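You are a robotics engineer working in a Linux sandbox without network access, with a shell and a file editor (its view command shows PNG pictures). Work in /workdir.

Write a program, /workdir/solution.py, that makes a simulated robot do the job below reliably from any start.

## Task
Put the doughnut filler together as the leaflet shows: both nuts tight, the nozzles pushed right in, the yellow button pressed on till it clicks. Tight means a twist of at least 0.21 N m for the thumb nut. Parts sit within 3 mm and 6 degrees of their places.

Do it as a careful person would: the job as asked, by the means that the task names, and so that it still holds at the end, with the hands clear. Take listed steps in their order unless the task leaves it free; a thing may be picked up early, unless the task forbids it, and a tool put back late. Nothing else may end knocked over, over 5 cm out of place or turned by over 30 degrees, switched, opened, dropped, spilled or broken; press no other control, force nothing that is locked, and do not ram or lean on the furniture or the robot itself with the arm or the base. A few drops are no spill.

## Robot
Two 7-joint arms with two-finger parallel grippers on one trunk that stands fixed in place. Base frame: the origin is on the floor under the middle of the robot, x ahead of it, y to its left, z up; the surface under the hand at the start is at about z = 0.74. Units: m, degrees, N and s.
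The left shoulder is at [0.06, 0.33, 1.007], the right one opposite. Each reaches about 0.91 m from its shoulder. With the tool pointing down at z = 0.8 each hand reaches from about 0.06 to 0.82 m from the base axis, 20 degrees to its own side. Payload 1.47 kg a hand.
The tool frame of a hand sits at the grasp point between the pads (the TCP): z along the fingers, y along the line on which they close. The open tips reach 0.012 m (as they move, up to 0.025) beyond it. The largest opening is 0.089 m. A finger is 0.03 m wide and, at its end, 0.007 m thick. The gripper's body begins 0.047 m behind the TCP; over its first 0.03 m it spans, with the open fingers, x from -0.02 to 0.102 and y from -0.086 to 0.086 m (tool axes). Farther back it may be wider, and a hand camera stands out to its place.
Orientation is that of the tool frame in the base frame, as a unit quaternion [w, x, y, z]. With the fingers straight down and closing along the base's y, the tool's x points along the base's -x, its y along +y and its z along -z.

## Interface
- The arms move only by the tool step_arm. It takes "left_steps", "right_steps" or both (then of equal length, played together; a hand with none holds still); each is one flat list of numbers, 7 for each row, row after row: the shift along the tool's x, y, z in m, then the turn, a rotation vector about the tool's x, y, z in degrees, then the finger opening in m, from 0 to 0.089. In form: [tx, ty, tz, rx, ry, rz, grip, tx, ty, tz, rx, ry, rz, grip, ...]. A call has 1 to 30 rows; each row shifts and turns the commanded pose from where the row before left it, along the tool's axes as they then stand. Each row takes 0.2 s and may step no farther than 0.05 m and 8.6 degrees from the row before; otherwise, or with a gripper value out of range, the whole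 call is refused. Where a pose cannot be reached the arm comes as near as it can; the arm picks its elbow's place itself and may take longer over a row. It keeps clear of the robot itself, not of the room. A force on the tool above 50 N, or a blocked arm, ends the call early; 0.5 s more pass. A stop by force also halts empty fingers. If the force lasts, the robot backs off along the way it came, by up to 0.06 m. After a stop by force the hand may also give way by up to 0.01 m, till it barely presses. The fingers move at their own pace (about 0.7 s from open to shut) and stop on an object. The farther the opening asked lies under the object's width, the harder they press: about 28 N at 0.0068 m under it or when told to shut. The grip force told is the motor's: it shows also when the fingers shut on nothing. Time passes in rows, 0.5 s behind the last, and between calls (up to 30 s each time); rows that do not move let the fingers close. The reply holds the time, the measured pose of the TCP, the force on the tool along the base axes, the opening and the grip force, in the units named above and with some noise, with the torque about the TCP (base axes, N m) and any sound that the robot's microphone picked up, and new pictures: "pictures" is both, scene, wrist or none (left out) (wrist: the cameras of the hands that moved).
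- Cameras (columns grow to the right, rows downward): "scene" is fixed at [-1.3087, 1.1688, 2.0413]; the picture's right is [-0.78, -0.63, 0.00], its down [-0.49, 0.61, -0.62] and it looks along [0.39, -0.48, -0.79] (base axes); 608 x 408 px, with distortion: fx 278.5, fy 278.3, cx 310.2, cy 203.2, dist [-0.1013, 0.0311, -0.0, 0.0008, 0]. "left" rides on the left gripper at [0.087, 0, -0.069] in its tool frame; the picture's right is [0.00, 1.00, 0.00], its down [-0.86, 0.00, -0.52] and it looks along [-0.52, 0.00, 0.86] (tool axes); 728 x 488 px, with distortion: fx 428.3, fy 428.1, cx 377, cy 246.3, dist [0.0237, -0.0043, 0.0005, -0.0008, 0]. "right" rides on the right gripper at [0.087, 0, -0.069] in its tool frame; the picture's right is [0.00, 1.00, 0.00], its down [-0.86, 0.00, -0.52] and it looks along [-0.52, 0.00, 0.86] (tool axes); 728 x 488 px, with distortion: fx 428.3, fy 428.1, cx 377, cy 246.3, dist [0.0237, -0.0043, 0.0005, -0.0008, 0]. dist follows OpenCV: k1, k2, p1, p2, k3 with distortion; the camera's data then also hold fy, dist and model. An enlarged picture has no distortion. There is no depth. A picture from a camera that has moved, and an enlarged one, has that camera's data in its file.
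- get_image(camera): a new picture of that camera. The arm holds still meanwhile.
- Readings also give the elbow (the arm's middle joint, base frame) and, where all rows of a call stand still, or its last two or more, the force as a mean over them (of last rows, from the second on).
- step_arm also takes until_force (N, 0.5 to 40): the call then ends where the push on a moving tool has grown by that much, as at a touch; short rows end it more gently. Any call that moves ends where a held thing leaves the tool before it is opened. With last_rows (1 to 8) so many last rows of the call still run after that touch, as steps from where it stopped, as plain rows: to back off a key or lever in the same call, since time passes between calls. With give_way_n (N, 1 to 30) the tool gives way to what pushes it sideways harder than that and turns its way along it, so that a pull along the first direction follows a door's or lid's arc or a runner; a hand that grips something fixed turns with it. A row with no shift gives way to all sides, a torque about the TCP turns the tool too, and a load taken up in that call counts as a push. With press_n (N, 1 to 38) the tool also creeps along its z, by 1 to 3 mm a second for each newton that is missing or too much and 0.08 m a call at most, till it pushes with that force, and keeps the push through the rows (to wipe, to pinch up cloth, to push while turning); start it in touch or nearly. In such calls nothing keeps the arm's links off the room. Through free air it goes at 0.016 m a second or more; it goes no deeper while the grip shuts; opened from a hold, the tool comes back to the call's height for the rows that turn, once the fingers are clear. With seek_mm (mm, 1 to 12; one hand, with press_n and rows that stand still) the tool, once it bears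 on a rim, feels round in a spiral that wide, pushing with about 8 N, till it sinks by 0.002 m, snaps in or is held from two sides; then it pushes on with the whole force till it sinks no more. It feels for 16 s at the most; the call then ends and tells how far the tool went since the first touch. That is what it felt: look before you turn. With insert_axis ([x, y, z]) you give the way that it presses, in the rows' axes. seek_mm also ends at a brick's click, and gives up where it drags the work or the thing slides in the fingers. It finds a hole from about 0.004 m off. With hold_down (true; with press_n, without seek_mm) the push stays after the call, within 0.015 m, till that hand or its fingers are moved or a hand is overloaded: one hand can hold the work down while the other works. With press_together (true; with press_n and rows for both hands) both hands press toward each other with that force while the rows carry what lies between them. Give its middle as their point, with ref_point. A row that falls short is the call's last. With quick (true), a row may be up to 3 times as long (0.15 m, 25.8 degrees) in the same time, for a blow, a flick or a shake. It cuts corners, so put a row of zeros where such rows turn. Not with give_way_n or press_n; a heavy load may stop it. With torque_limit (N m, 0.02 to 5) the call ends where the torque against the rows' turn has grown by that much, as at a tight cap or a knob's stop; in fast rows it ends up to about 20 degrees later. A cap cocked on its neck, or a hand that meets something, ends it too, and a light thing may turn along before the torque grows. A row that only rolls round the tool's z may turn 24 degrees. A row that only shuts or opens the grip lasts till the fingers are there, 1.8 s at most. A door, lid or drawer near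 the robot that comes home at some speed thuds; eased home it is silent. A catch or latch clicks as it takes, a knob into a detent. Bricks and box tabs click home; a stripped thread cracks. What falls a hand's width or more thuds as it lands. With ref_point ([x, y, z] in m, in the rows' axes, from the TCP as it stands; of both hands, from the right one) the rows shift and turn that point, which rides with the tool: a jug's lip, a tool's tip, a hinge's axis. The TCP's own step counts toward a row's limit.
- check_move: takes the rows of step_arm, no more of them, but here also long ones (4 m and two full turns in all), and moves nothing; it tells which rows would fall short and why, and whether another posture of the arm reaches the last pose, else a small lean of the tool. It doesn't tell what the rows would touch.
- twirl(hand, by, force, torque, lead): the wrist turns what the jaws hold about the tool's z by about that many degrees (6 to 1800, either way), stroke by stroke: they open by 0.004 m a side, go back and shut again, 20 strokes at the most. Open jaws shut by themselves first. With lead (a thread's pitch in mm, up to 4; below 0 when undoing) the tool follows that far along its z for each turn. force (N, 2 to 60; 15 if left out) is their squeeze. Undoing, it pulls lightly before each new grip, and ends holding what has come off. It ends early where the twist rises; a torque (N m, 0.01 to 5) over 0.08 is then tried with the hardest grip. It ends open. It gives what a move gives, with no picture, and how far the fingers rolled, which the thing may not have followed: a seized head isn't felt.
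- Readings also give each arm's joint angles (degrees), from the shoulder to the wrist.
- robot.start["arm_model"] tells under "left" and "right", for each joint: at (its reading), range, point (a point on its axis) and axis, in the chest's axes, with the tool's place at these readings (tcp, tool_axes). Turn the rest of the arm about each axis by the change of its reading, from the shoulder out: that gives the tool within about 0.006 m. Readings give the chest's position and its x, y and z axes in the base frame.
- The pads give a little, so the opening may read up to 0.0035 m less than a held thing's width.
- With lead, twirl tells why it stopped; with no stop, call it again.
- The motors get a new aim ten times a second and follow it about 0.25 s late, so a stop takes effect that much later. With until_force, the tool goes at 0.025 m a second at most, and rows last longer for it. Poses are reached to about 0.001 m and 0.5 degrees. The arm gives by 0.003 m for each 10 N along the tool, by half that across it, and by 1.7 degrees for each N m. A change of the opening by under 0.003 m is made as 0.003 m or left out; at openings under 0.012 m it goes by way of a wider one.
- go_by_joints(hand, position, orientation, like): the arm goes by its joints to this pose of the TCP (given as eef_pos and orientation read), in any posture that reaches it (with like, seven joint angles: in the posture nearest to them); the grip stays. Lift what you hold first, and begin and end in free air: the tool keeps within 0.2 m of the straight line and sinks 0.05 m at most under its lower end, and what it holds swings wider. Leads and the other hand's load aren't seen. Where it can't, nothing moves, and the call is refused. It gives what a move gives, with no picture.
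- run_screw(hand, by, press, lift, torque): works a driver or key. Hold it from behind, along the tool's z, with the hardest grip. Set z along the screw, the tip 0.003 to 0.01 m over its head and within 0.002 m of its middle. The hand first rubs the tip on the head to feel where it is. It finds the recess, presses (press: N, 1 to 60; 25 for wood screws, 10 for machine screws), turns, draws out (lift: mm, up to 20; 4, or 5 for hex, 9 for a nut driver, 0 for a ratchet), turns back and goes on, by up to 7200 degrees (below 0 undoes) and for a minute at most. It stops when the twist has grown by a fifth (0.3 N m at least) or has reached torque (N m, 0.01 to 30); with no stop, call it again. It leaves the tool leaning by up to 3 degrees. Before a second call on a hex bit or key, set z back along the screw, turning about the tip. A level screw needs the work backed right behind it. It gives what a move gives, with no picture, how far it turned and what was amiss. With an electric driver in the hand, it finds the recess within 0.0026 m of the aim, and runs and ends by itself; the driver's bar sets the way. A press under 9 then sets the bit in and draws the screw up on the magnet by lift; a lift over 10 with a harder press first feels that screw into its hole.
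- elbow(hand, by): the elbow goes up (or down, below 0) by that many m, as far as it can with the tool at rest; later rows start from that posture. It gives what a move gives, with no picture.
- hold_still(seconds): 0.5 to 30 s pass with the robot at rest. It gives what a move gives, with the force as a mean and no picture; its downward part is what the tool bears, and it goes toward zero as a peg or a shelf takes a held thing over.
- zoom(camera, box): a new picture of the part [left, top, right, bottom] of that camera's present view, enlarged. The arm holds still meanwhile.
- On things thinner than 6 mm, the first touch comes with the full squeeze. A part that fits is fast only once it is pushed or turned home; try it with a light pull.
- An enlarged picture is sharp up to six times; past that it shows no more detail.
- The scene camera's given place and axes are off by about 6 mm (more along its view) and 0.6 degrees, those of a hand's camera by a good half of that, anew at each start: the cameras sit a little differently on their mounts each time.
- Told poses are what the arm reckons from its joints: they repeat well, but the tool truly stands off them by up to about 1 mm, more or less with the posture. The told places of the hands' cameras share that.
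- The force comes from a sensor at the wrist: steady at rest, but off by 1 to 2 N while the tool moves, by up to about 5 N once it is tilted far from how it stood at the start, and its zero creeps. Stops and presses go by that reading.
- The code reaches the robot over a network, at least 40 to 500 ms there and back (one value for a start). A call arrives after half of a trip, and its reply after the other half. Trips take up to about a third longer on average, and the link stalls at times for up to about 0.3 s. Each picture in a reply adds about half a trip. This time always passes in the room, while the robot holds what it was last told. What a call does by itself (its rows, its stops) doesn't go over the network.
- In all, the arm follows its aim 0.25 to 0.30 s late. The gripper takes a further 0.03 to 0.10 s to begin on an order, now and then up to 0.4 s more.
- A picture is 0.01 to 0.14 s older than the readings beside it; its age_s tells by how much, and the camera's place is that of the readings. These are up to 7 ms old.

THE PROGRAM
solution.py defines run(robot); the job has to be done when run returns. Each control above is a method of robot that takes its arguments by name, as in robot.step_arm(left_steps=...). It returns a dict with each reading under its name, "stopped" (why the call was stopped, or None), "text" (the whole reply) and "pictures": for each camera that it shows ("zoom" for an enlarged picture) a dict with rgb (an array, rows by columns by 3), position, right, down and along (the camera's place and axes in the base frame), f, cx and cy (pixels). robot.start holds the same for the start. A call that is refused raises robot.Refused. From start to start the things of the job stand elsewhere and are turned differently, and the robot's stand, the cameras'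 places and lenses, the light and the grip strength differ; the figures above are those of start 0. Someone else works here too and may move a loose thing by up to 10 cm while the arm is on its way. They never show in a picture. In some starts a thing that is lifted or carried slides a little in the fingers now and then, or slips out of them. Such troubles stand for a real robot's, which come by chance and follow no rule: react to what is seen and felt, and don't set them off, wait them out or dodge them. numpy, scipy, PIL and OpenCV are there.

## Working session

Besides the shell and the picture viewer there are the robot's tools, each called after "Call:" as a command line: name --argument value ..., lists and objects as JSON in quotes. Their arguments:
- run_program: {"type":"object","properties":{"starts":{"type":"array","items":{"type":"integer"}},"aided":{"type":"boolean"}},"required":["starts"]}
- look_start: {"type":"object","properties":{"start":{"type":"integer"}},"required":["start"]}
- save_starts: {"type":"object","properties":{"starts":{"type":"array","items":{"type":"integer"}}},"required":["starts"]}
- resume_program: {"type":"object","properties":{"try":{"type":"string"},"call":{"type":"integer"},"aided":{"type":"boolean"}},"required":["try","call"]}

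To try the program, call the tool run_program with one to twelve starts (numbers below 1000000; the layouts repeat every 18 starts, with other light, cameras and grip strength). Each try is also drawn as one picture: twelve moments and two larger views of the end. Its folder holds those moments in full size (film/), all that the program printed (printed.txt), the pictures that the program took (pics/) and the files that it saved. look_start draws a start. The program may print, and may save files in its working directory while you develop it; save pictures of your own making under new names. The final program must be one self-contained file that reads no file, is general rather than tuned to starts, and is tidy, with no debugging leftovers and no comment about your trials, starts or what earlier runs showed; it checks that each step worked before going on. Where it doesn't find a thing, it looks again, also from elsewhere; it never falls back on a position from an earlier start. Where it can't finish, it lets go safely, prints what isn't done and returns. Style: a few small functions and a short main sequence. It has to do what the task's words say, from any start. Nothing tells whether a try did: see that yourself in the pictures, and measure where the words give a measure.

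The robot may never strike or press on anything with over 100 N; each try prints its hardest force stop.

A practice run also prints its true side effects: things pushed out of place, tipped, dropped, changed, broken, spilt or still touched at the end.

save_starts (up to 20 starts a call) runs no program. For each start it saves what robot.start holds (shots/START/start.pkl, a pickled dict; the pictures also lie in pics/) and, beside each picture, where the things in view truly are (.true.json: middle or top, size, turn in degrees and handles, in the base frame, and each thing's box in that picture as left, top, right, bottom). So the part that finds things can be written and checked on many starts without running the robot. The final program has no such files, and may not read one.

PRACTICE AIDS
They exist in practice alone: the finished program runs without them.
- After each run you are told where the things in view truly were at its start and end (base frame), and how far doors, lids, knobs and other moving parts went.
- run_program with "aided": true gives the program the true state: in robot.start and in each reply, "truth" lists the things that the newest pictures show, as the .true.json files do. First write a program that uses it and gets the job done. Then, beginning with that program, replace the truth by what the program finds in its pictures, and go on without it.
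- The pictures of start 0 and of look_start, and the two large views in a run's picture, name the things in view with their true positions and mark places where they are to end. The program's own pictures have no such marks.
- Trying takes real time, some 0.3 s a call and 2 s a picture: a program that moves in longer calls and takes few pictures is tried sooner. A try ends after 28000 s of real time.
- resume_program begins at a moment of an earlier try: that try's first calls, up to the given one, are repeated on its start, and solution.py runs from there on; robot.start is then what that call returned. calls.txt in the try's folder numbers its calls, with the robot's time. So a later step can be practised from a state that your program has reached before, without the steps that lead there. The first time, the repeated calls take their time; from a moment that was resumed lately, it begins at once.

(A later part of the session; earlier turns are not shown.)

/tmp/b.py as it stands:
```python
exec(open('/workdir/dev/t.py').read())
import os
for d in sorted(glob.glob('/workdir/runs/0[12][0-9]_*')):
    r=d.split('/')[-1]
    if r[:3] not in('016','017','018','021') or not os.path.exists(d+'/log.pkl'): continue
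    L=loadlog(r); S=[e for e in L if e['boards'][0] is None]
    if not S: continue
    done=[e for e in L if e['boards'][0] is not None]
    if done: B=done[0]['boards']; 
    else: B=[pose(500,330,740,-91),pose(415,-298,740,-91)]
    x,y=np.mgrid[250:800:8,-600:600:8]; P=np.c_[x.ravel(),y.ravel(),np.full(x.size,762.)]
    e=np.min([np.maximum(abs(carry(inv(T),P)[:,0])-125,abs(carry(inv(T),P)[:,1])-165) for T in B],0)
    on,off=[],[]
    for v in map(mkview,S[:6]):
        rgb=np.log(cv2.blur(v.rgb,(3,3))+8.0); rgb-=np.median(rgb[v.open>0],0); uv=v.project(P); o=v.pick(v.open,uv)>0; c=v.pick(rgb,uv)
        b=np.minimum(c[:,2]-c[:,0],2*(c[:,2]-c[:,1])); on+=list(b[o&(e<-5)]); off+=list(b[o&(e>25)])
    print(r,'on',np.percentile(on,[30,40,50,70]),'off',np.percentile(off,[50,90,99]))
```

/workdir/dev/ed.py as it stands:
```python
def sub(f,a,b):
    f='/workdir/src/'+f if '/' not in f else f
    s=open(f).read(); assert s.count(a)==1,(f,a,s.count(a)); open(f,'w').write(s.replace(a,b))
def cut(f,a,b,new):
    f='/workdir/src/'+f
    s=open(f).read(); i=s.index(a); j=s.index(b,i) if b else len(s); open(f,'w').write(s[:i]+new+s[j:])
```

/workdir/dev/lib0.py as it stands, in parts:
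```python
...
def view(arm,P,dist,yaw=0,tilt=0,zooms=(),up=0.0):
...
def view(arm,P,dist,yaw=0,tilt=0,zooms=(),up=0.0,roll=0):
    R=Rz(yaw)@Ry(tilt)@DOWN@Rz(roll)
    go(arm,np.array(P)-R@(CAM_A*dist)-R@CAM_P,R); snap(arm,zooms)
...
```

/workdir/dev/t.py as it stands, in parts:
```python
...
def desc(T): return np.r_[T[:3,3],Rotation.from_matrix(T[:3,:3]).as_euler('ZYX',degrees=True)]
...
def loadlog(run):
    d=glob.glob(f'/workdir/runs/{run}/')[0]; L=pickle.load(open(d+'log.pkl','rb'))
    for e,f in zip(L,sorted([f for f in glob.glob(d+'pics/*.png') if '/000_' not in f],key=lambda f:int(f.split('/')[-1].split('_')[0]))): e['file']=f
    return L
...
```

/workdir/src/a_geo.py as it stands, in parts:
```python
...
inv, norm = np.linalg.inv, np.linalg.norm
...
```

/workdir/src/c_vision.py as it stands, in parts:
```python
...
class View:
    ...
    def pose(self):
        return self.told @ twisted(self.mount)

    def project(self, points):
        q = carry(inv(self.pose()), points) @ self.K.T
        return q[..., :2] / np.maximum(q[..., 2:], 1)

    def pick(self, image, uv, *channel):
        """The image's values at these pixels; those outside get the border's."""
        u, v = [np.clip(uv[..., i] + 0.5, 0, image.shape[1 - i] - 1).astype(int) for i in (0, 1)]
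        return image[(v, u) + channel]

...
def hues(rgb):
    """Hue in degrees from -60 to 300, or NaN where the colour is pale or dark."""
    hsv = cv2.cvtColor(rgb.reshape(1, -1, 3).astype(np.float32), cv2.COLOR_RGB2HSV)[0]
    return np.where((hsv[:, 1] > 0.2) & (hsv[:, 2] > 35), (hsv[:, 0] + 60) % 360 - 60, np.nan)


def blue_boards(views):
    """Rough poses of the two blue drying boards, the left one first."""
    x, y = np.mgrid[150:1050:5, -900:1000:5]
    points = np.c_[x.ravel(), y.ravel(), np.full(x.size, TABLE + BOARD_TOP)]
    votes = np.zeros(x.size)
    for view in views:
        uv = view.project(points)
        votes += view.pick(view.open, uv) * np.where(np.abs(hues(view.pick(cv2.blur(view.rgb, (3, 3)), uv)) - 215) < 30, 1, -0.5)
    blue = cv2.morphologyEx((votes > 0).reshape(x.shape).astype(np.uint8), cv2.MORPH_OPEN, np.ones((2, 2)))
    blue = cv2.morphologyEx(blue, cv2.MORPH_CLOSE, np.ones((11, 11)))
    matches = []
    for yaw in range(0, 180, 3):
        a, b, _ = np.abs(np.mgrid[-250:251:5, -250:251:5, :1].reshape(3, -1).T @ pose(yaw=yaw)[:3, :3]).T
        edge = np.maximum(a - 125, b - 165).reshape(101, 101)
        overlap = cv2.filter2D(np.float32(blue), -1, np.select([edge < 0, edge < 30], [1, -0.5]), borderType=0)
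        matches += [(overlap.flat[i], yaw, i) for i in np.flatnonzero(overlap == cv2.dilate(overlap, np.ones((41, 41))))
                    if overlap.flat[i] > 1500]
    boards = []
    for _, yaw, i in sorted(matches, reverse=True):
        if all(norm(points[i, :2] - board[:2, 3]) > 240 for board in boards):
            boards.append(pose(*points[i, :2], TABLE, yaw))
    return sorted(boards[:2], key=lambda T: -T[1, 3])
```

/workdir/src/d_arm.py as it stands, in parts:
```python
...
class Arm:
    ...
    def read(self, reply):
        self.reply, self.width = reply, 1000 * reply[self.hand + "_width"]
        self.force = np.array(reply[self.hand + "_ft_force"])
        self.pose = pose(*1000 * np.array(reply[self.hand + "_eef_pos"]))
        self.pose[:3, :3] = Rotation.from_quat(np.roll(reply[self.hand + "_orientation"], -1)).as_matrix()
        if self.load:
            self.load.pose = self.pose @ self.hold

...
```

```bash
cd /workdir; sed -i "s/    if not S: continue/    if not S or 'file' not in S[0]: continue/" /tmp/b.py; python3 /tmp/b.py
```

```text
018_start20 on [0.02 0.12 0.33 0.39] off [-0.05  0.    0.05]
018_start21 on [0.02 0.14 0.29 0.38] off [-0.07  0.03  0.11]
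018_start22 on [0.28 0.34 0.36 0.39] off [-0.04  0.2   0.32]
018_start23 on [0.08 0.28 0.34 0.42] off [-0.06  0.05  0.13]
018_start24 on [0.02 0.14 0.29 0.38] off [-0.06  0.01  0.04]
018_start25 on [0.05 0.31 0.39 0.46] off [-0.07  0.09  0.19]
018_start26 on [0.05 0.33 0.38 0.45] off [-0.06  0.09  0.21]
018_start27 on [0.07 0.34 0.37 0.43] off [-0.06  0.07  0.35]
018_start28 on [0.04 0.27 0.39 0.45] off [-0.08  0.04  0.12]
018_start30 on [0.06 0.22 0.37 0.45] off [-0.03  0.1   0.18]
018_start32 on [0.11 0.35 0.41 0.46] off [-0.03  0.06  0.11]
018_start34 on [0.24 0.32 0.35 0.41] off [-0.03  0.27  0.34]
021_start36 on [0.01 0.12 0.29 0.35] off [-0.06 -0.01  0.06]
021_start37 on [-0.01  0.06  0.31  0.39] off [-0.06  0.06  0.14]
021_start39 on [0.05 0.14 0.31 0.4 ] off [-0.09  0.03  0.11]
021_start40 on [0.31 0.4  0.42 0.46] off [-0.05  0.27  0.43]
021_start41 on [0.05 0.29 0.34 0.41] off [-0.06  0.06  0.16]
021_start43 on [0.07 0.3  0.39 0.45] off [-0.06  0.1   0.25]
021_start44 on [0.06 0.26 0.34 0.41] off [-0.06  0.05  0.15]
021_start46 on [0.09 0.26 0.37 0.43] off [-0.06  0.05  0.1 ]
021_start47 on [0.04 0.18 0.33 0.39] off [-0.03  0.04  0.07]
021_start49 on [0.09 0.22 0.38 0.44] off [-0.03  0.07  0.14]
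021_start50 on [0.07 0.35 0.39 0.45] off [-0.04  0.03  0.07]
021_start51 on [0.04 0.11 0.35 0.43] off [-0.06  0.04  0.07]
```

```bash
cd /workdir; python3 - <<'E'
exec(open('/workdir/dev/ed.py').read())
sub('c_vision.py','''        uv = view.project(points)
        votes += view.pick(view.open, uv) * np.where(np.abs(hues(view.pick(cv2.blur(view.rgb, (3, 3)), uv)) - 215) < 30, 1, -0.5)
''','''        uv, colours = view.project(points), np.log(cv2.blur(view.rgb, (3, 3)) + 8.0)
        red, green, blue = (view.pick(colours, uv) - np.median(colours[view.open > 0], axis=0)).T
        votes += view.pick(view.open, uv) * np.where(np.minimum(blue - red, 2 * (blue - green)) > THR, 1, -0.5)
''')
sub('c_vision.py',"    return sorted(boards[:2], key","    MM.append([int(m[0]) for m in sorted(matches, reverse=True) if any(norm(points[m[2],:2]-b[:2,3])<1 and abs(desc(b)[3]-m[1])<1 for b in boards)])\n    return sorted(boards[:2], key")
E
cat > /tmp/b.py <<'E'
exec(open('/workdir/dev/t.py').read())
import os
for d in sorted(glob.glob('/workdir/runs/0[12][0-9]_*')):
    r=d.split('/')[-1]
    if r[:3] not in('018','021'): continue
    L=loadlog(r); S=[e for e in L if e['boards'][0] is None]
    done=[e for e in L if e['boards'][0] is not None]
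    B=sorted(done[0]['boards'],key=lambda T:-T[1,3]) if done else [pose(500,330,740,-91),pose(415,-298,740,-91)]
    V=list(map(mkview,S[:6])); out=[]
    for THR in (0.16,0.22,0.27):
        MM=[]; G=blue_boards(V); out.append((MM[0],[int(norm((g-b)[:2,3])) for g,b in zip(G,B)]))
    print(r[-2:],len(S),out)
E
python3 /tmp/b.py
```

```text
20 14 [([2551, 2363], [12, 5]), ([2556, 2321], [12, 5]), ([2526, 2196], [12, 5])]
21 14 [([2725, 2326], [12, 10]), ([2689, 2314], [12, 7]), ([2676, 2293], [12, 7])]
22 14 [([2870, 1873, 1746], [9, 6]), ([2877, 1847], [9, 12]), ([2697, 1836], [9, 12])]
23 14 [([2463, 2442], [4, 7]), ([2431, 2403], [4, 7]), ([2419, 2269], [4, 7])]
24 14 [([2670, 2661], [11, 4]), ([2648, 2537], [11, 4]), ([2641, 2124], [11, 4])]
25 14 [([2475, 2327, 1982], [11, 6]), ([2457, 2304], [6, 6]), ([2442, 2303], [6, 6])]
26 14 [([2609, 2452, 2436], [572, 258]), ([2521, 2269], [12, 7]), ([2516, 2245], [12, 7])]
27 14 [([2685, 2567, 1768], [5, 3]), ([2665, 2493, 1734], [5, 3]), ([2659, 2352, 1617], [5, 7])]
28 14 [([2595, 2355], [13, 9]), ([2602, 2217], [13, 9]), ([2603, 1977], [13, 9])]
30 14 [([2638, 2405], [13, 61]), ([2605, 2399], [13, 10]), ([2578, 2130], [13, 13])]
32 14 [([2684, 2632], [9, 7]), ([2688, 2612], [9, 7]), ([2665, 2593], [9, 7])]
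34 14 [([2596, 2270, 2116, 1593], [3, 8]), ([2584, 2268, 2148], [3, 8]), ([2602, 2099, 1992], [3, 4])]
36 14 [([2582, 2249], [10, 6]), ([2575, 2243], [10, 6]), ([2511, 2129], [10, 6])]
37 14 [([2536, 2435], [8, 13]), ([2490, 2414], [8, 13]), ([2438, 2332], [8, 13])]
39 14 [([2685, 2219], [13, 4]), ([2658, 2167], [13, 3]), ([2643, 2031], [13, 3])]
40 20 [([2887, 2134, 2122], [9, 11]), ([2767, 1936, 1800], [9, 11]), ([2676, 1934], [9, 11])]
41 14 [([2516, 2314], [12, 10]), ([2525, 2305], [10, 10]), ([2509, 2289], [10, 10])]
43 14 [([2677, 2421], [16, 199]), ([2537, 2298], [16, 57]), ([2362, 2285], [16, 7])]
44 14 [([2552, 2280], [12, 2]), ([2485, 2270], [7, 2]), ([2468, 2257], [7, 2])]
46 14 [([2599, 2126], [14, 5]), ([2601, 2131], [14, 5]), ([2601, 1878], [14, 5])]
47 14 [([2415, 2387], [12, 6]), ([2381, 2171], [12, 6]), ([2375, 2133], [12, 6])]
49 12 [([2612, 2496], [11, 5]), ([2481, 2393], [11, 5]), ([2471, 2288], [11, 5])]
50 14 [([2667, 2617], [12, 4]), ([2620, 2394], [12, 8]), ([2619, 2390], [8, 8])]
51 14 [([2645, 2595], [21, 6]), ([2637, 2593], [13, 8]), ([2630, 2565], [13, 8])]
```

```bash
cd /workdir; python3 - <<'E'
exec(open('/workdir/dev/ed.py').read())
sub('c_vision.py','''        uv, colours = view.project(points), np.log(cv2.blur(view.rgb, (3, 3)) + 8.0)
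        red, green, blue = (view.pick(colours, uv) - np.median(colours[view.open > 0], axis=0)).T
''','''        cast = np.median(np.vstack([other.rgb[other.open > 0][::50] for other in views if other.mount is view.mount]), axis=0)
        uv = view.project(points)
        red, green, blue = np.log((view.pick(cv2.blur(view.rgb, (3, 3)), uv) + 8.0) / (cast + 8)).T
''')
E
sed -i 's/V=list(map(mkview,S\[:6\]))/M={h:np.zeros(6) for h in ("left","right")}; V=[mkview(e,M[e["hand"]]) for e in S[:6]]/; s/(0.16,0.22,0.27)/(0.18,0.24,0.29)/' /tmp/b.py; python3 /tmp/b.py
```

```text
20 14 [([2555, 2359], [9, 5]), ([2538, 2220], [9, 5]), ([2497, 2167], [9, 5])]
21 14 [([2706, 2356], [12, 10]), ([2694, 2330], [12, 7]), ([2525, 2200], [12, 10])]
22 14 [([2867, 1845], [9, 6]), ([2869, 1834], [9, 12]), ([2606, 1626], [9, 12])]
23 14 [([2440, 2435], [4, 7]), ([2434, 2284], [4, 7]), ([2410, 2138], [4, 7])]
24 14 [([2668, 2660], [11, 4]), ([2645, 2161], [11, 4]), ([2630, 2097], [11, 4])]
25 14 [([2503, 2316], [11, 6]), ([2455, 2306], [6, 6]), ([2453, 2292], [6, 6])]
26 14 [([2528, 2257], [12, 7]), ([2518, 2245], [12, 7]), ([2504, 2110], [12, 7])]
27 14 [([2689, 2570], [5, 3]), ([2663, 2381], [5, 7]), ([2660, 2368], [5, 7])]
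28 14 [([2603, 2368], [13, 9]), ([2605, 2367], [13, 9]), ([2604, 2072], [13, 9])]
30 14 [([2603, 2417], [13, 13]), ([2578, 2389], [13, 13]), ([2577, 2128], [13, 9])]
32 14 [([2684, 2608], [9, 7]), ([2677, 2592], [9, 7]), ([2593, 2554], [9, 6])]
34 14 [([2645, 2270], [3, 5]), ([2643, 2268], [3, 5]), ([2639, 2087], [3, 4])]
36 14 [([2583, 2366], [10, 6]), ([2555, 2130], [10, 6]), ([2499, 2132], [10, 6])]
37 14 [([2508, 2433], [8, 13]), ([2437, 2398], [13, 13]), ([2432, 2314], [8, 13])]
39 14 [([2687, 2332], [13, 4]), ([2645, 2209], [13, 3]), ([2614, 2175], [13, 7])]
40 20 [([2888, 2810, 1931], [610, 301]), ([2717, 1898], [9, 59]), ([2588, 1881], [9, 11])]
41 14 [([2557, 2294], [12, 10]), ([2534, 2285], [10, 10]), ([2508, 2273], [10, 10])]
43 14 [([2462, 2430], [16, 9]), ([2411, 2304], [16, 10]), ([2393, 2280], [18, 4])]
44 14 [([2522, 2268], [7, 2]), ([2494, 2264], [7, 2]), ([2434, 2232], [7, 2])]
46 14 [([2601, 2143], [14, 5]), ([2604, 2135], [14, 5]), ([2585, 2137], [14, 5])]
47 14 [([2420, 2384], [12, 6]), ([2377, 2349], [12, 6]), ([2309, 1978], [12, 8])]
49 12 [([2487, 2343], [11, 5]), ([2473, 2302], [11, 5]), ([2466, 2229], [7, 5])]
50 14 [([2619, 2409], [12, 8]), ([2628, 2390], [8, 8]), ([2619, 2130], [8, 1])]
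51 14 [([2644, 2548], [13, 8]), ([2637, 2539], [13, 8]), ([2631, 2509], [13, 12])]
```

```bash
cd /workdir; python3 - <<'E'
exec(open('/workdir/dev/ed.py').read())
cut('c_vision.py','''        cast = np.median(''','''    blue = cv2.morphologyEx((votes''','''        cast = np.median(np.vstack([other.rgb[other.open > 0][::50] for other in views if other.mount is view.mount]), axis=0)
        uv = view.project(points)
        colour = view.pick(cv2.blur(view.rgb, (3, 3)), uv) + 8.0
        votes += view.pick(view.open, uv) * np.where((blueness(colour) > ABS) & (blueness(colour / (cast + 8)) > THR), 1, -0.5)
''')
sub('c_vision.py','def blue_boards(views):','''def blueness(rgb):
    red, green, blue = np.log(rgb).T
    return np.minimum(blue - red, 2 * (blue - green))


def blue_boards(views):''')
E
sed -i 's/for THR in (0.18,0.24,0.29)/for THR,ABS in ((0.18,0.05),(0.18,0.1),(0.22,0.1),(0.18,0.15))/; s/out.append((MM\[0\],\[int(norm((g-b)\[:2,3\])) for g,b in zip(G,B)\]))/out.append((MM[0][1:],max(int(norm((g-b)[:2,3])) for g,b in zip(G,B))))/' /tmp/b.py; python3 /tmp/b.py
```

```text
20 14 [([2359], 9), ([2364], 9), ([2327], 9), ([2367], 9)]
21 14 [([2359], 12), ([2361], 12), ([2332], 12), ([2334], 12)]
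22 14 [([1845], 9), ([1846], 12), ([1845], 12), ([1849], 12)]
23 14 [([2437], 7), ([2286], 7), ([2286], 7), ([2273], 7)]
24 14 [([2650], 11), ([2651], 11), ([2230], 11), ([2651], 11)]
25 14 [([2318], 6), ([2309], 6), ([2305], 6), ([2305], 9)]
26 14 [([2257], 12), ([2258], 12), ([2245], 12), ([2258], 12)]
27 14 [([2564], 5), ([2502], 5), ([2396], 7), ([2382], 7)]
28 14 [([2368], 13), ([2368], 13), ([2371], 13), ([2368], 13)]
30 14 [([2416], 13), ([2415], 13), ([2391], 13), ([2390], 13)]
32 14 [([2614], 9), ([2619], 9), ([2616], 9), ([2601], 9)]
34 14 [([2270], 5), ([2270], 4), ([2257], 4), ([2270], 4)]
36 14 [([2246], 10), ([2131], 10), ([2130], 10), ([2021], 10)]
37 14 [([2400], 13), ([2383], 13), ([2383], 13), ([2290], 8)]
39 14 [([2197], 13), ([2017], 11), ([2017], 11), ([1983], 11)]
40 20 [([1903], 9), ([1885], 9), ([1885], 9), ([1671], 9)]
41 14 [([2297], 12), ([2298], 10), ([2291], 10), ([2289], 10)]
43 14 [([2430], 16), ([2421], 16), ([2305], 16), ([2289], 16)]
44 14 [([2268], 7), ([2269], 7), ([2268], 7), ([2268], 7)]
46 14 [([2153], 14), ([2155], 14), ([2149], 14), ([2145], 14)]
47 14 [([2380], 12), ([2389], 12), ([2371], 12), ([2312], 12)]
49 12 [([2308], 11), ([2244], 7), ([2244], 7), ([1908], 7)]
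50 14 [([2419], 8), ([2411], 8), ([2394], 8), ([2399], 8)]
51 14 [([2548], 13), ([2548], 13), ([2539], 13), ([2548], 13)]
```

```bash
cd /workdir && wc -l src/*.py && cat src/a_geo.py src/b_parts.py
```

```text
  187 src/a_geo.py
  146 src/b_parts.py
  282 src/c_vision.py
  157 src/d_arm.py
  270 src/e_survey.py
  123 src/f_plan.py
  396 src/g_task.py
   52 src/z_dev.py
 1613 total
"""Assembles the doughnut filler in the leaflet's order.

Lengths are in mm and angles in degrees; a pose is a 4 x 4 matrix in the robot's base frame.
Parts are modelled by boxes and cones, found by fitting the models' edges to the hand cameras'
pictures, and put in place with guarded moves.
"""
import collections
import contextlib
import copy
import functools
import itertools

import cv2
import numpy as np
from scipy.ndimage import maximum_filter1d
from scipy.spatial.transform import Rotation

inv, norm = np.linalg.inv, np.linalg.norm
TABLE = 740.0
BOARD_TOP = 22.0
UP = np.array([0, 0, 1.0])


class Setback(Exception):
    """A step did not work out; it may be tried again."""


# ---------------------------------------------------------------- geometry

def pose(x=0.0, y=0.0, z=0.0, yaw=0.0, pitch=0.0, roll=0.0):
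    T = np.eye(4)
    T[:3, :3] = Rotation.from_euler("ZYX", [yaw, pitch, roll], degrees=True).as_matrix()
    T[:3, 3] = x, y, z
    return T


def shifted(T, shift):
    T = T.copy()
    T[:3, 3] += shift
    return T


def twisted(delta):
    """The pose that shifts by delta[:3] and turns by the rotation vector delta[3:]."""
    T = pose(*delta[:3])
    T[:3, :3] = Rotation.from_rotvec(delta[3:], degrees=True).as_matrix()
    return T


def carry(T, points):
    return points @ T[:3, :3].T + T[:3, 3]


def turn_between(A, B):
    return Rotation.from_matrix(A[:3, :3].T @ B[:3, :3]).as_rotvec(degrees=True)


def between(A, B, share):
    return shifted(A @ twisted(np.r_[0, 0, 0, share * turn_between(A, B)]), share * (B - A)[:3, 3])


def unit(v):
    return v / (norm(v, axis=-1, keepdims=True) + 1e-9)


def line(a, b, spacing):
    """Rows of (point, tangent) along a straight edge."""
    count = int(norm(b - a) / spacing + 0.5)
    points = a + np.outer((np.arange(count) + 0.5) / max(count, 1), b - a)
    return np.c_[points, np.tile(unit(b - a), (count, 1))]


def ring(radius, z, spacing, lobes):
    angle = np.linspace(0, 2 * np.pi, max(10, int(2 * np.pi * radius / spacing)), endpoint=False)
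    radius = radius - lobes * np.cos(6 * angle)
    points = np.c_[radius * np.cos(angle), radius * np.sin(angle), np.full(len(angle), z)]
    return np.c_[points, unit(np.roll(points, 1, 0) - np.roll(points, -1, 0))]


class Box:
    """A box; `faint` says how many of its levels of edges, from the bottom up, do not show well in a picture."""

    def __init__(self, length, width, z0, z1, at=np.eye(4), faint=0):
        self.at, self.faint = at @ pose(z=(z0 + z1) / 2), faint
        self.half = np.array([length, width, z1 - z0]) / 2

    def distance(self, points):
        q = np.abs(points) - self.half
        return norm(np.maximum(q, 0), axis=-1) + np.minimum(q.max(-1), 0)

    def edges(self, spacing, eye=None):
        rows = [np.zeros((0, 6))]
        for axis, s1, s2 in itertools.product(range(3), (-1, 1), (-1, 1)):
            along, n1, n2 = np.roll(np.eye(3), -axis, 0) * [[1], [s1], [s2]] * self.half
            if eye is None or np.sign((n1 + n2)[2]) + 1 >= self.faint:
                rows.append(line(n1 + n2 - along, n1 + n2 + along, spacing))
        return np.vstack(rows)


class Cone:
    """A frustum round z, with six `lobes` this high; with no height it is just a circle, such as a hole's mouth."""

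    def __init__(self, r0, z0, r1=None, z1=None, at=np.eye(4), lobes=0.0):
        self.at, self.r0, self.z0, self.lobes = at, r0, z0, lobes
        self.r1, self.z1 = (r0, z0) if r1 is None else (r1, z1)
        self.slope = (self.r1 - r0) / max(self.z1 - z0, 1e-6)

    def distance(self, points):
        z = points[..., 2]
        wall = self.r0 - self.lobes + self.slope * (np.clip(z, self.z0, self.z1) - self.z0)
        side = (np.hypot(points[..., 0], points[..., 1]) - wall) / np.hypot(1, self.slope)
        return np.maximum(side, np.maximum(self.z0 - z, z - self.z1))

    def edges(self, spacing, eye=None):
        rows = [ring(self.r1, self.z1, spacing, self.lobes)]
        if self.z1 == self.z0:
            return rows[0]
        sides = np.arange(4) * np.pi / 2
        if eye is not None:
            cosine = (self.r0 + self.slope * (eye[2] - self.z0)) / norm(eye[:2])
            sides = np.arctan2(eye[1], eye[0]) + np.array([-1, 1]) * np.arccos(cosine) if abs(cosine) < 1 else []
        for angle in sides:
            out = np.array([np.cos(angle), np.sin(angle), 0])
            rows.append(line(self.r0 * out + [0, 0, self.z0], self.r1 * out + [0, 0, self.z1], spacing))
        return np.vstack(rows + [ring(self.r0, self.z0, spacing, self.lobes)])


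def turned(*profile, **options):
    """The cones of a turned part, from its (radius, height) corners."""
    return [Cone(*a, *b, **options) for a, b in zip(profile, profile[1:]) if b[1] > a[1]]


class Body:
    def __init__(self, solids, place=None, spacing=5.0):
        self.solids, self.pose, self.spacing = solids, place, spacing
        self.clouds = [carry(solid.at, solid.edges(5.0)[:, :3]) for solid in solids]
        self.hull = np.vstack(self.clouds)
        self.middle = (self.hull.min(0) + self.hull.max(0)) / 2
        self.radius = norm(self.hull - self.middle, axis=1).max()

    def edges(self, spacing, eye=None):
        rows = []
        for solid in self.solids:
            e = solid.edges(spacing, None if eye is None else carry(inv(solid.at), eye))
            rows.append(np.c_[carry(solid.at, e[:, :3]), e[:, 3:] @ solid.at[:3, :3].T])
        return np.vstack(rows)

    def distance(self, points, place=None):
        """Signed distance of points from the body; far ones get a lower bound."""
        local = carry(inv(self.pose if place is None else place), points)
        distance = norm(local - self.middle, axis=-1) - self.radius
        near = distance < 15
        if near.any():
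            distance[near] = np.min([s.distance(carry(inv(s.at), local[near])) for s in self.solids], axis=0)
        return distance

    def centre(self):
        return carry(self.pose, self.middle)

    def top(self):
        return carry(self.pose, self.hull)[:, 2].max()


def gap(body, place, other, other_place):
    if norm(carry(place, body.middle) - carry(other_place, other.middle)) > body.radius + other.radius + 15:
        return 15.0
    return min(other.distance(carry(place, body.hull), other_place).min(),
               body.distance(carry(other_place, other.hull), place).min())


def clearance(body, place, others):
    """The least gap between a body at this place and the other bodies or the table."""
    return min([carry(place, body.hull)[:, 2].min() - TABLE] + [gap(body, place, other, other.pose) for other in others])


def cell(points):
    """Where points lie on a relief map, as (column, row)."""
    return np.clip(points[..., :2] / 5 + [20.5, 220.5], 0, [259, 439]).astype(np.int32)


def relief(placed, up=1):
    """A map, 5 mm a cell, of how high these (body, pose) pairs reach; with up=-1, of minus how low."""
    image = np.full((440, 260), -1e4, np.float32)
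    clouds = [carry(place, cloud) * [1, 1, up] for body, place in placed for cloud in body.clouds]
    for cloud in sorted(clouds, key=lambda cloud: cloud[:, 2].max()):
        cv2.fillConvexPoly(image, cv2.convexHull(cell(cloud)), cloud[:, 2].max())
    return image


# ---------------------------------------------------------------- the parts

DOWN = pose(pitch=180)                  # fingers straight down
STUD_X, PLINTH_Y, PLINTH_TOP, STUD_TOP = 78.0, 40.0, 60.0, 127.0
VALVE_X, SLEEVE_X, PORT_X, PORT_Z = -34.0, 40.0, 32.0, 15.0
FENCE_Y, DECK = -40.0, 28.0


class Part(Body):
    """A piece of the filler, with its origin in the middle of its underside.

    It is pinched across `width` at one of `spots`, which then lies one of `depths` behind the fingertips.
    It fits in so many `ways` round its axis, it can rest at these `tilts`, and it may have a telling `hue`.
    """

    def __init__(self, name, solids, width, spots, depths, ways=24, leans=range(-165, 181, 15), rolls=(0,),
                 tilts=(0,), hue=None, spacing=1.5):
        super().__init__(solids, spacing=spacing)
        self.name, self.width, self.ways, self.tilts, self.hue = name, width, ways, tilts, hue
        self.choices, self.depths = (spots, leans, rolls, depths), depths

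    def alike(self, place):
        return [place @ pose(yaw=360 * k / self.ways) for k in range(self.ways)]

    def grasps(self):
        """(awkwardness, tool pose in the part's frame), the plainest first."""
        found, spots = [], self.choices[0]
        offsets, flips = ((0, 10, -10), (0,)) if self.ways > 2 else ((0,), (0, 180)[:3 - self.ways])
        for spot, lean, roll, depth, offset, flip in itertools.product(*self.choices, offsets, flips):
            grasp = pose(*spot, flip, lean, roll) @ DOWN @ pose(offset, 0, depth - fingertip(self.width))
            if self.width < 5 or gap(self, np.eye(4), gripper(self.width + 3), grasp) > 0:
                cost = (norm(np.subtract(spot, spots[0])) + abs(depth - self.depths[0]) + abs(offset)) / 20
                found.append((cost + (abs(roll) + min(abs(lean), abs(abs(lean) - 90) + 15)) / 30, grasp))
        return sorted(found, key=lambda item: item[0])


def holes(z, valve_radius):
    radii = {-STUD_X: 4.5, VALVE_X: valve_radius, SLEEVE_X: 13.4, STUD_X: 4.5}
    return [Cone(radius, z, at=pose(x)) for x, radius in radii.items()]


def make_base():
    solids = [Box(216.7, 156.6, 0, DECK, faint=2), Box(182, 53.4, DECK, PLINTH_TOP, pose(0, PLINTH_Y), faint=2)]
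    for side in (-1, 1):
        solids += turned((3.9, PLINTH_TOP), (3.9, STUD_TOP - 1.2), (2.9, STUD_TOP), at=pose(side * STUD_X, PLINTH_Y))
        solids.append(Box(2.4, 63.5, DECK, DECK + 6, pose(side * 62.5, FENCE_Y)))
        solids += [Box(32, 2.4, DECK, DECK + 6, pose(side * 46, FENCE_Y + y)) for y in (-30.5, 30.5)]
    spots = [(x, PLINTH_Y, PLINTH_TOP - 10) for x in (0, -25, 25)]
    return Part("base", solids, 56, spots, (10, 5), 1, (0, 15, -15, 30, -30), (0, 6, -6, 12, -12), spacing=4)


def make_parts():
    ports = [Cone(5.2, 0, at=pose(x, -28, PORT_Z, roll=90)) for x in (-PORT_X, PORT_X)]
    collar = [Cone(18.3, 8, 18.3, 23.6, pose(VALVE_X)), Cone(13.4, 23.6, at=pose(VALVE_X))]
    pan = [Box(length, width, 0, 20, pose(side * x, side * y), faint=2)
           for length, width, x, y in ((120, 1.2, 0, 27.4), (1.2, 56, 59.4, 0)) for side in (-1, 1)] + [Box(116, 52, 0, 3.5, faint=3)]
    valve = turned((8, 0), (9.7, 2.3), (9.7, 8), (5.9, 10.1), (5.9, 26))
    sleeve = turned((12.4, 0), (12.4, 31.6)) + [Cone(8.2, 31.6), Cone(8.2, 0)]
    nut = turned((8.2, 0), (8.2, 17.5)) + turned((14.4, 17.5), (14.4, 27.5), (12.2, 29.8), lobes=0.55) + [Cone(4, 0)]
    nozzle = turned((3, 0), (5, 6), (5, 20), (8.5, 20), (8.5, 42), (3.5, 46), (3.5, 91))
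    plunger = turned((7.6, 0), (7.6, 85), (4.9, 85), (4.9, 96.5))
    button = turned((11.5, 0), (11.5, 14.5), (18.6, 16.1), (18.6, 24.8), (0.1, 28))
    hopper = turned((11, 0), (13, 2), (13, 18), (18.3, 18), (18.3, 36), (48, 79.8), (48, 146)) + [Cone(46.2, 146)]
    lid = turned((45, 0), (45, 6), (49, 6), (49, 9), (7, 9), (7, 23), (14, 23), (14, 34), (0.1, 37))
    flat, along = dict(leans=(0, 15, -15, 30, -30, 45, -45), spacing=3), (0, -25, 25, -50, 50)
    parts = [
        make_base(),
        Part("pan", pan, 56, [(x, 0, 20) for x in along[:3]], (12, 7), 2, **flat),
        Part("block", [Box(184, 56, 0, 42)] + holes(42, 10.4) + ports, 56, [(x, 0, 30) for x in along], (18, 8), 1, tilts=(0, 90, 180, 270), **flat),
        Part("valve", valve, 12, [(0, 0, 22), (0, 0, 24)], (4.5, 9), tilts=(0, 102), hue=0),
        Part("sleeve", sleeve, 25, [(0, 0, 25), (0, 0, 18)], (7, 4), tilts=(0, 90)),
        Part("gasket", [Box(184, 52, 0, 3)] + holes(3, 10.3), 52, [(x, 0, 1.5) for x in along], (4, 1), 1, hue=22, **flat),
        Part("plate", [Box(184, 56, 0, 8)] + holes(8, 13.4) + collar, 56, [(x, 0, 4) for x in along], (5, 2), 1, tilts=(0, 180), **flat),
        *(Part(f"nut {n}", nut, 28.5, [(0, 0, 23)], (4.5, 9), tilts=(0, 71, 90, 180)) for n in (1, 2)),
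        *(Part(f"nozzle {n}", nozzle, 17, [(0, 0, 40.5)], (7, 11, 4), 72, tilts=(90,)) for n in (1, 2)),
        Part("plunger", plunger, 15.2, [(0, 0, 72), (0, 0, 55)], (12, 5), tilts=(0, 90)),
        Part("button", button, 38, [(0, 0, 20)], (10, 5), tilts=(0, 65, 90, 180), hue=50, spacing=2),
        Part("hopper", hopper, 4, [(0, 45.6, 134), (0, -45.6, 134)], (12, 5), leans=range(-60, 61, 15), tilts=(0, 65, 90), spacing=4),
        Part("lid", lid, 28, [(0, 0, 28)], (11, 5), tilts=(0, 144), spacing=3),
    ]
    return {part.name: part for part in parts}


def make_boards():
    """The drying boards: one has ribs and cradles, the other holes."""
    ribs = [Box(8, 60, BOARD_TOP, 30, pose(x, y)) for x in (-61, 61) for y in (-36, -128)]
    cradles = [Box(6, width, z0, z1, pose(x, 140 + y)) for x in (-106.5, -53.5, 21.5, 75)
               for width, y, z0, z1 in ((24, 0, BOARD_TOP, 34), (6, -9, 34, 41), (6, 9, 34, 41))]
    sockets = [Cone(radius, BOARD_TOP, at=pose(x, y)) for radius, x, y in ((9, -90, -50), (9, -15, -50), (8.5, 30, 10), (14, 70, 105))]
    return [Body([Box(250, 330, 0, BOARD_TOP), *fittings], spacing=4) for fittings in (ribs + cradles, sockets)]


# Where to look first for each part: the rests that the two drying boards have for them.
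RESTS = [
    {"gasket": pose(0, -128, 30), "plate": pose(0, -36, 30), "block": pose(0, 60, 22),
     "nozzle 1": pose(13.5, 140, 39, pitch=90), "nozzle 2": pose(-114.5, 140, 39, pitch=90)},
    {"pan": pose(-50, -128, 22), "valve": pose(80, -125, 22), "sleeve": pose(80, -50, 22),
     "nut 1": pose(-90, -50, 15), "nut 2": pose(-15, -50, 15), "plunger": pose(30, 10, 4),
     "button": pose(-50, 8, 22), "hopper": pose(70, 105, 4), "lid": pose(-70, 105, 22)},
]

# The leaflet's order: part, what it goes on, its place there, how far it slides on along its own axis,
# and how much of that way is left to its weight, its thread or its catch.
Step = collections.namedtuple("Step", "part host seat travel left", defaults=[0])
STEPS = [
    Step("pan", "base", pose(0, FENCE_Y, DECK), 6),
    Step("block", "base", pose(0, PLINTH_Y, PLINTH_TOP), 67),
    Step("valve", "block", pose(VALVE_X, 0, 26), 16),
    Step("sleeve", "block", pose(SLEEVE_X, 0, 26), 16),
    Step("gasket", "base", pose(0, PLINTH_Y, PLINTH_TOP + 42), 25, 3),
    Step("plate", "base", pose(0, PLINTH_Y, PLINTH_TOP + 45), 22),
    Step("nut 1", "base", pose(-STUD_X, PLINTH_Y, PLINTH_TOP + 53), 14, 7.3),
    Step("nut 2", "base", pose(STUD_X, PLINTH_Y, PLINTH_TOP + 53), 14, 7.3),
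    Step("nozzle 1", "block", pose(-PORT_X, -8, PORT_Z, roll=90), 20),
    Step("nozzle 2", "block", pose(PORT_X, -8, PORT_Z, roll=90), 20),
    Step("plunger", "sleeve", pose(), 32),
    Step("button", "plunger", pose(z=85), 12, 2.5),
    Step("hopper", "plate", pose(VALVE_X, 0, 6), 18),
    Step("lid", "hopper", pose(z=139), 7),
]


def gripper_solids(opening):
    """Fingers, links, palm, wrist and camera in the tool frame."""
    tip, solids = fingertip(opening), []
    for side in (-1, 1):
        inner = opening / 2
        solids += [Box(30, 7, tip - 10, tip, pose(0, side * (inner + 3.5))),
                   Box(30, 13, tip - 55, tip - 10, pose(0, side * (inner + 6.5))),
                   Box(16, 26, -85, tip - 62, pose(0, side * (39 + 0.76 * inner))),
                   Box(16, 22, tip - 70, tip - 42, pose(0, side * (inner + 20)))]
    return solids + [Box(46, 112, -77, -45), Box(72, 112, -150, -77), Box(34, 36, -124, -79, pose(-44)),
                     Cone(52, -270, 52, -150), Box(84, 40, -102, -60, pose(70))]


def fingertip(opening):
    """How far the tips reach beyond the TCP; they swing forward as they close."""
    return np.sqrt(55 ** 2 - (opening / 2 - 9) ** 2) - 30


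@functools.lru_cache(None)
def gripper(opening):
    return Body(gripper_solids(opening))
```

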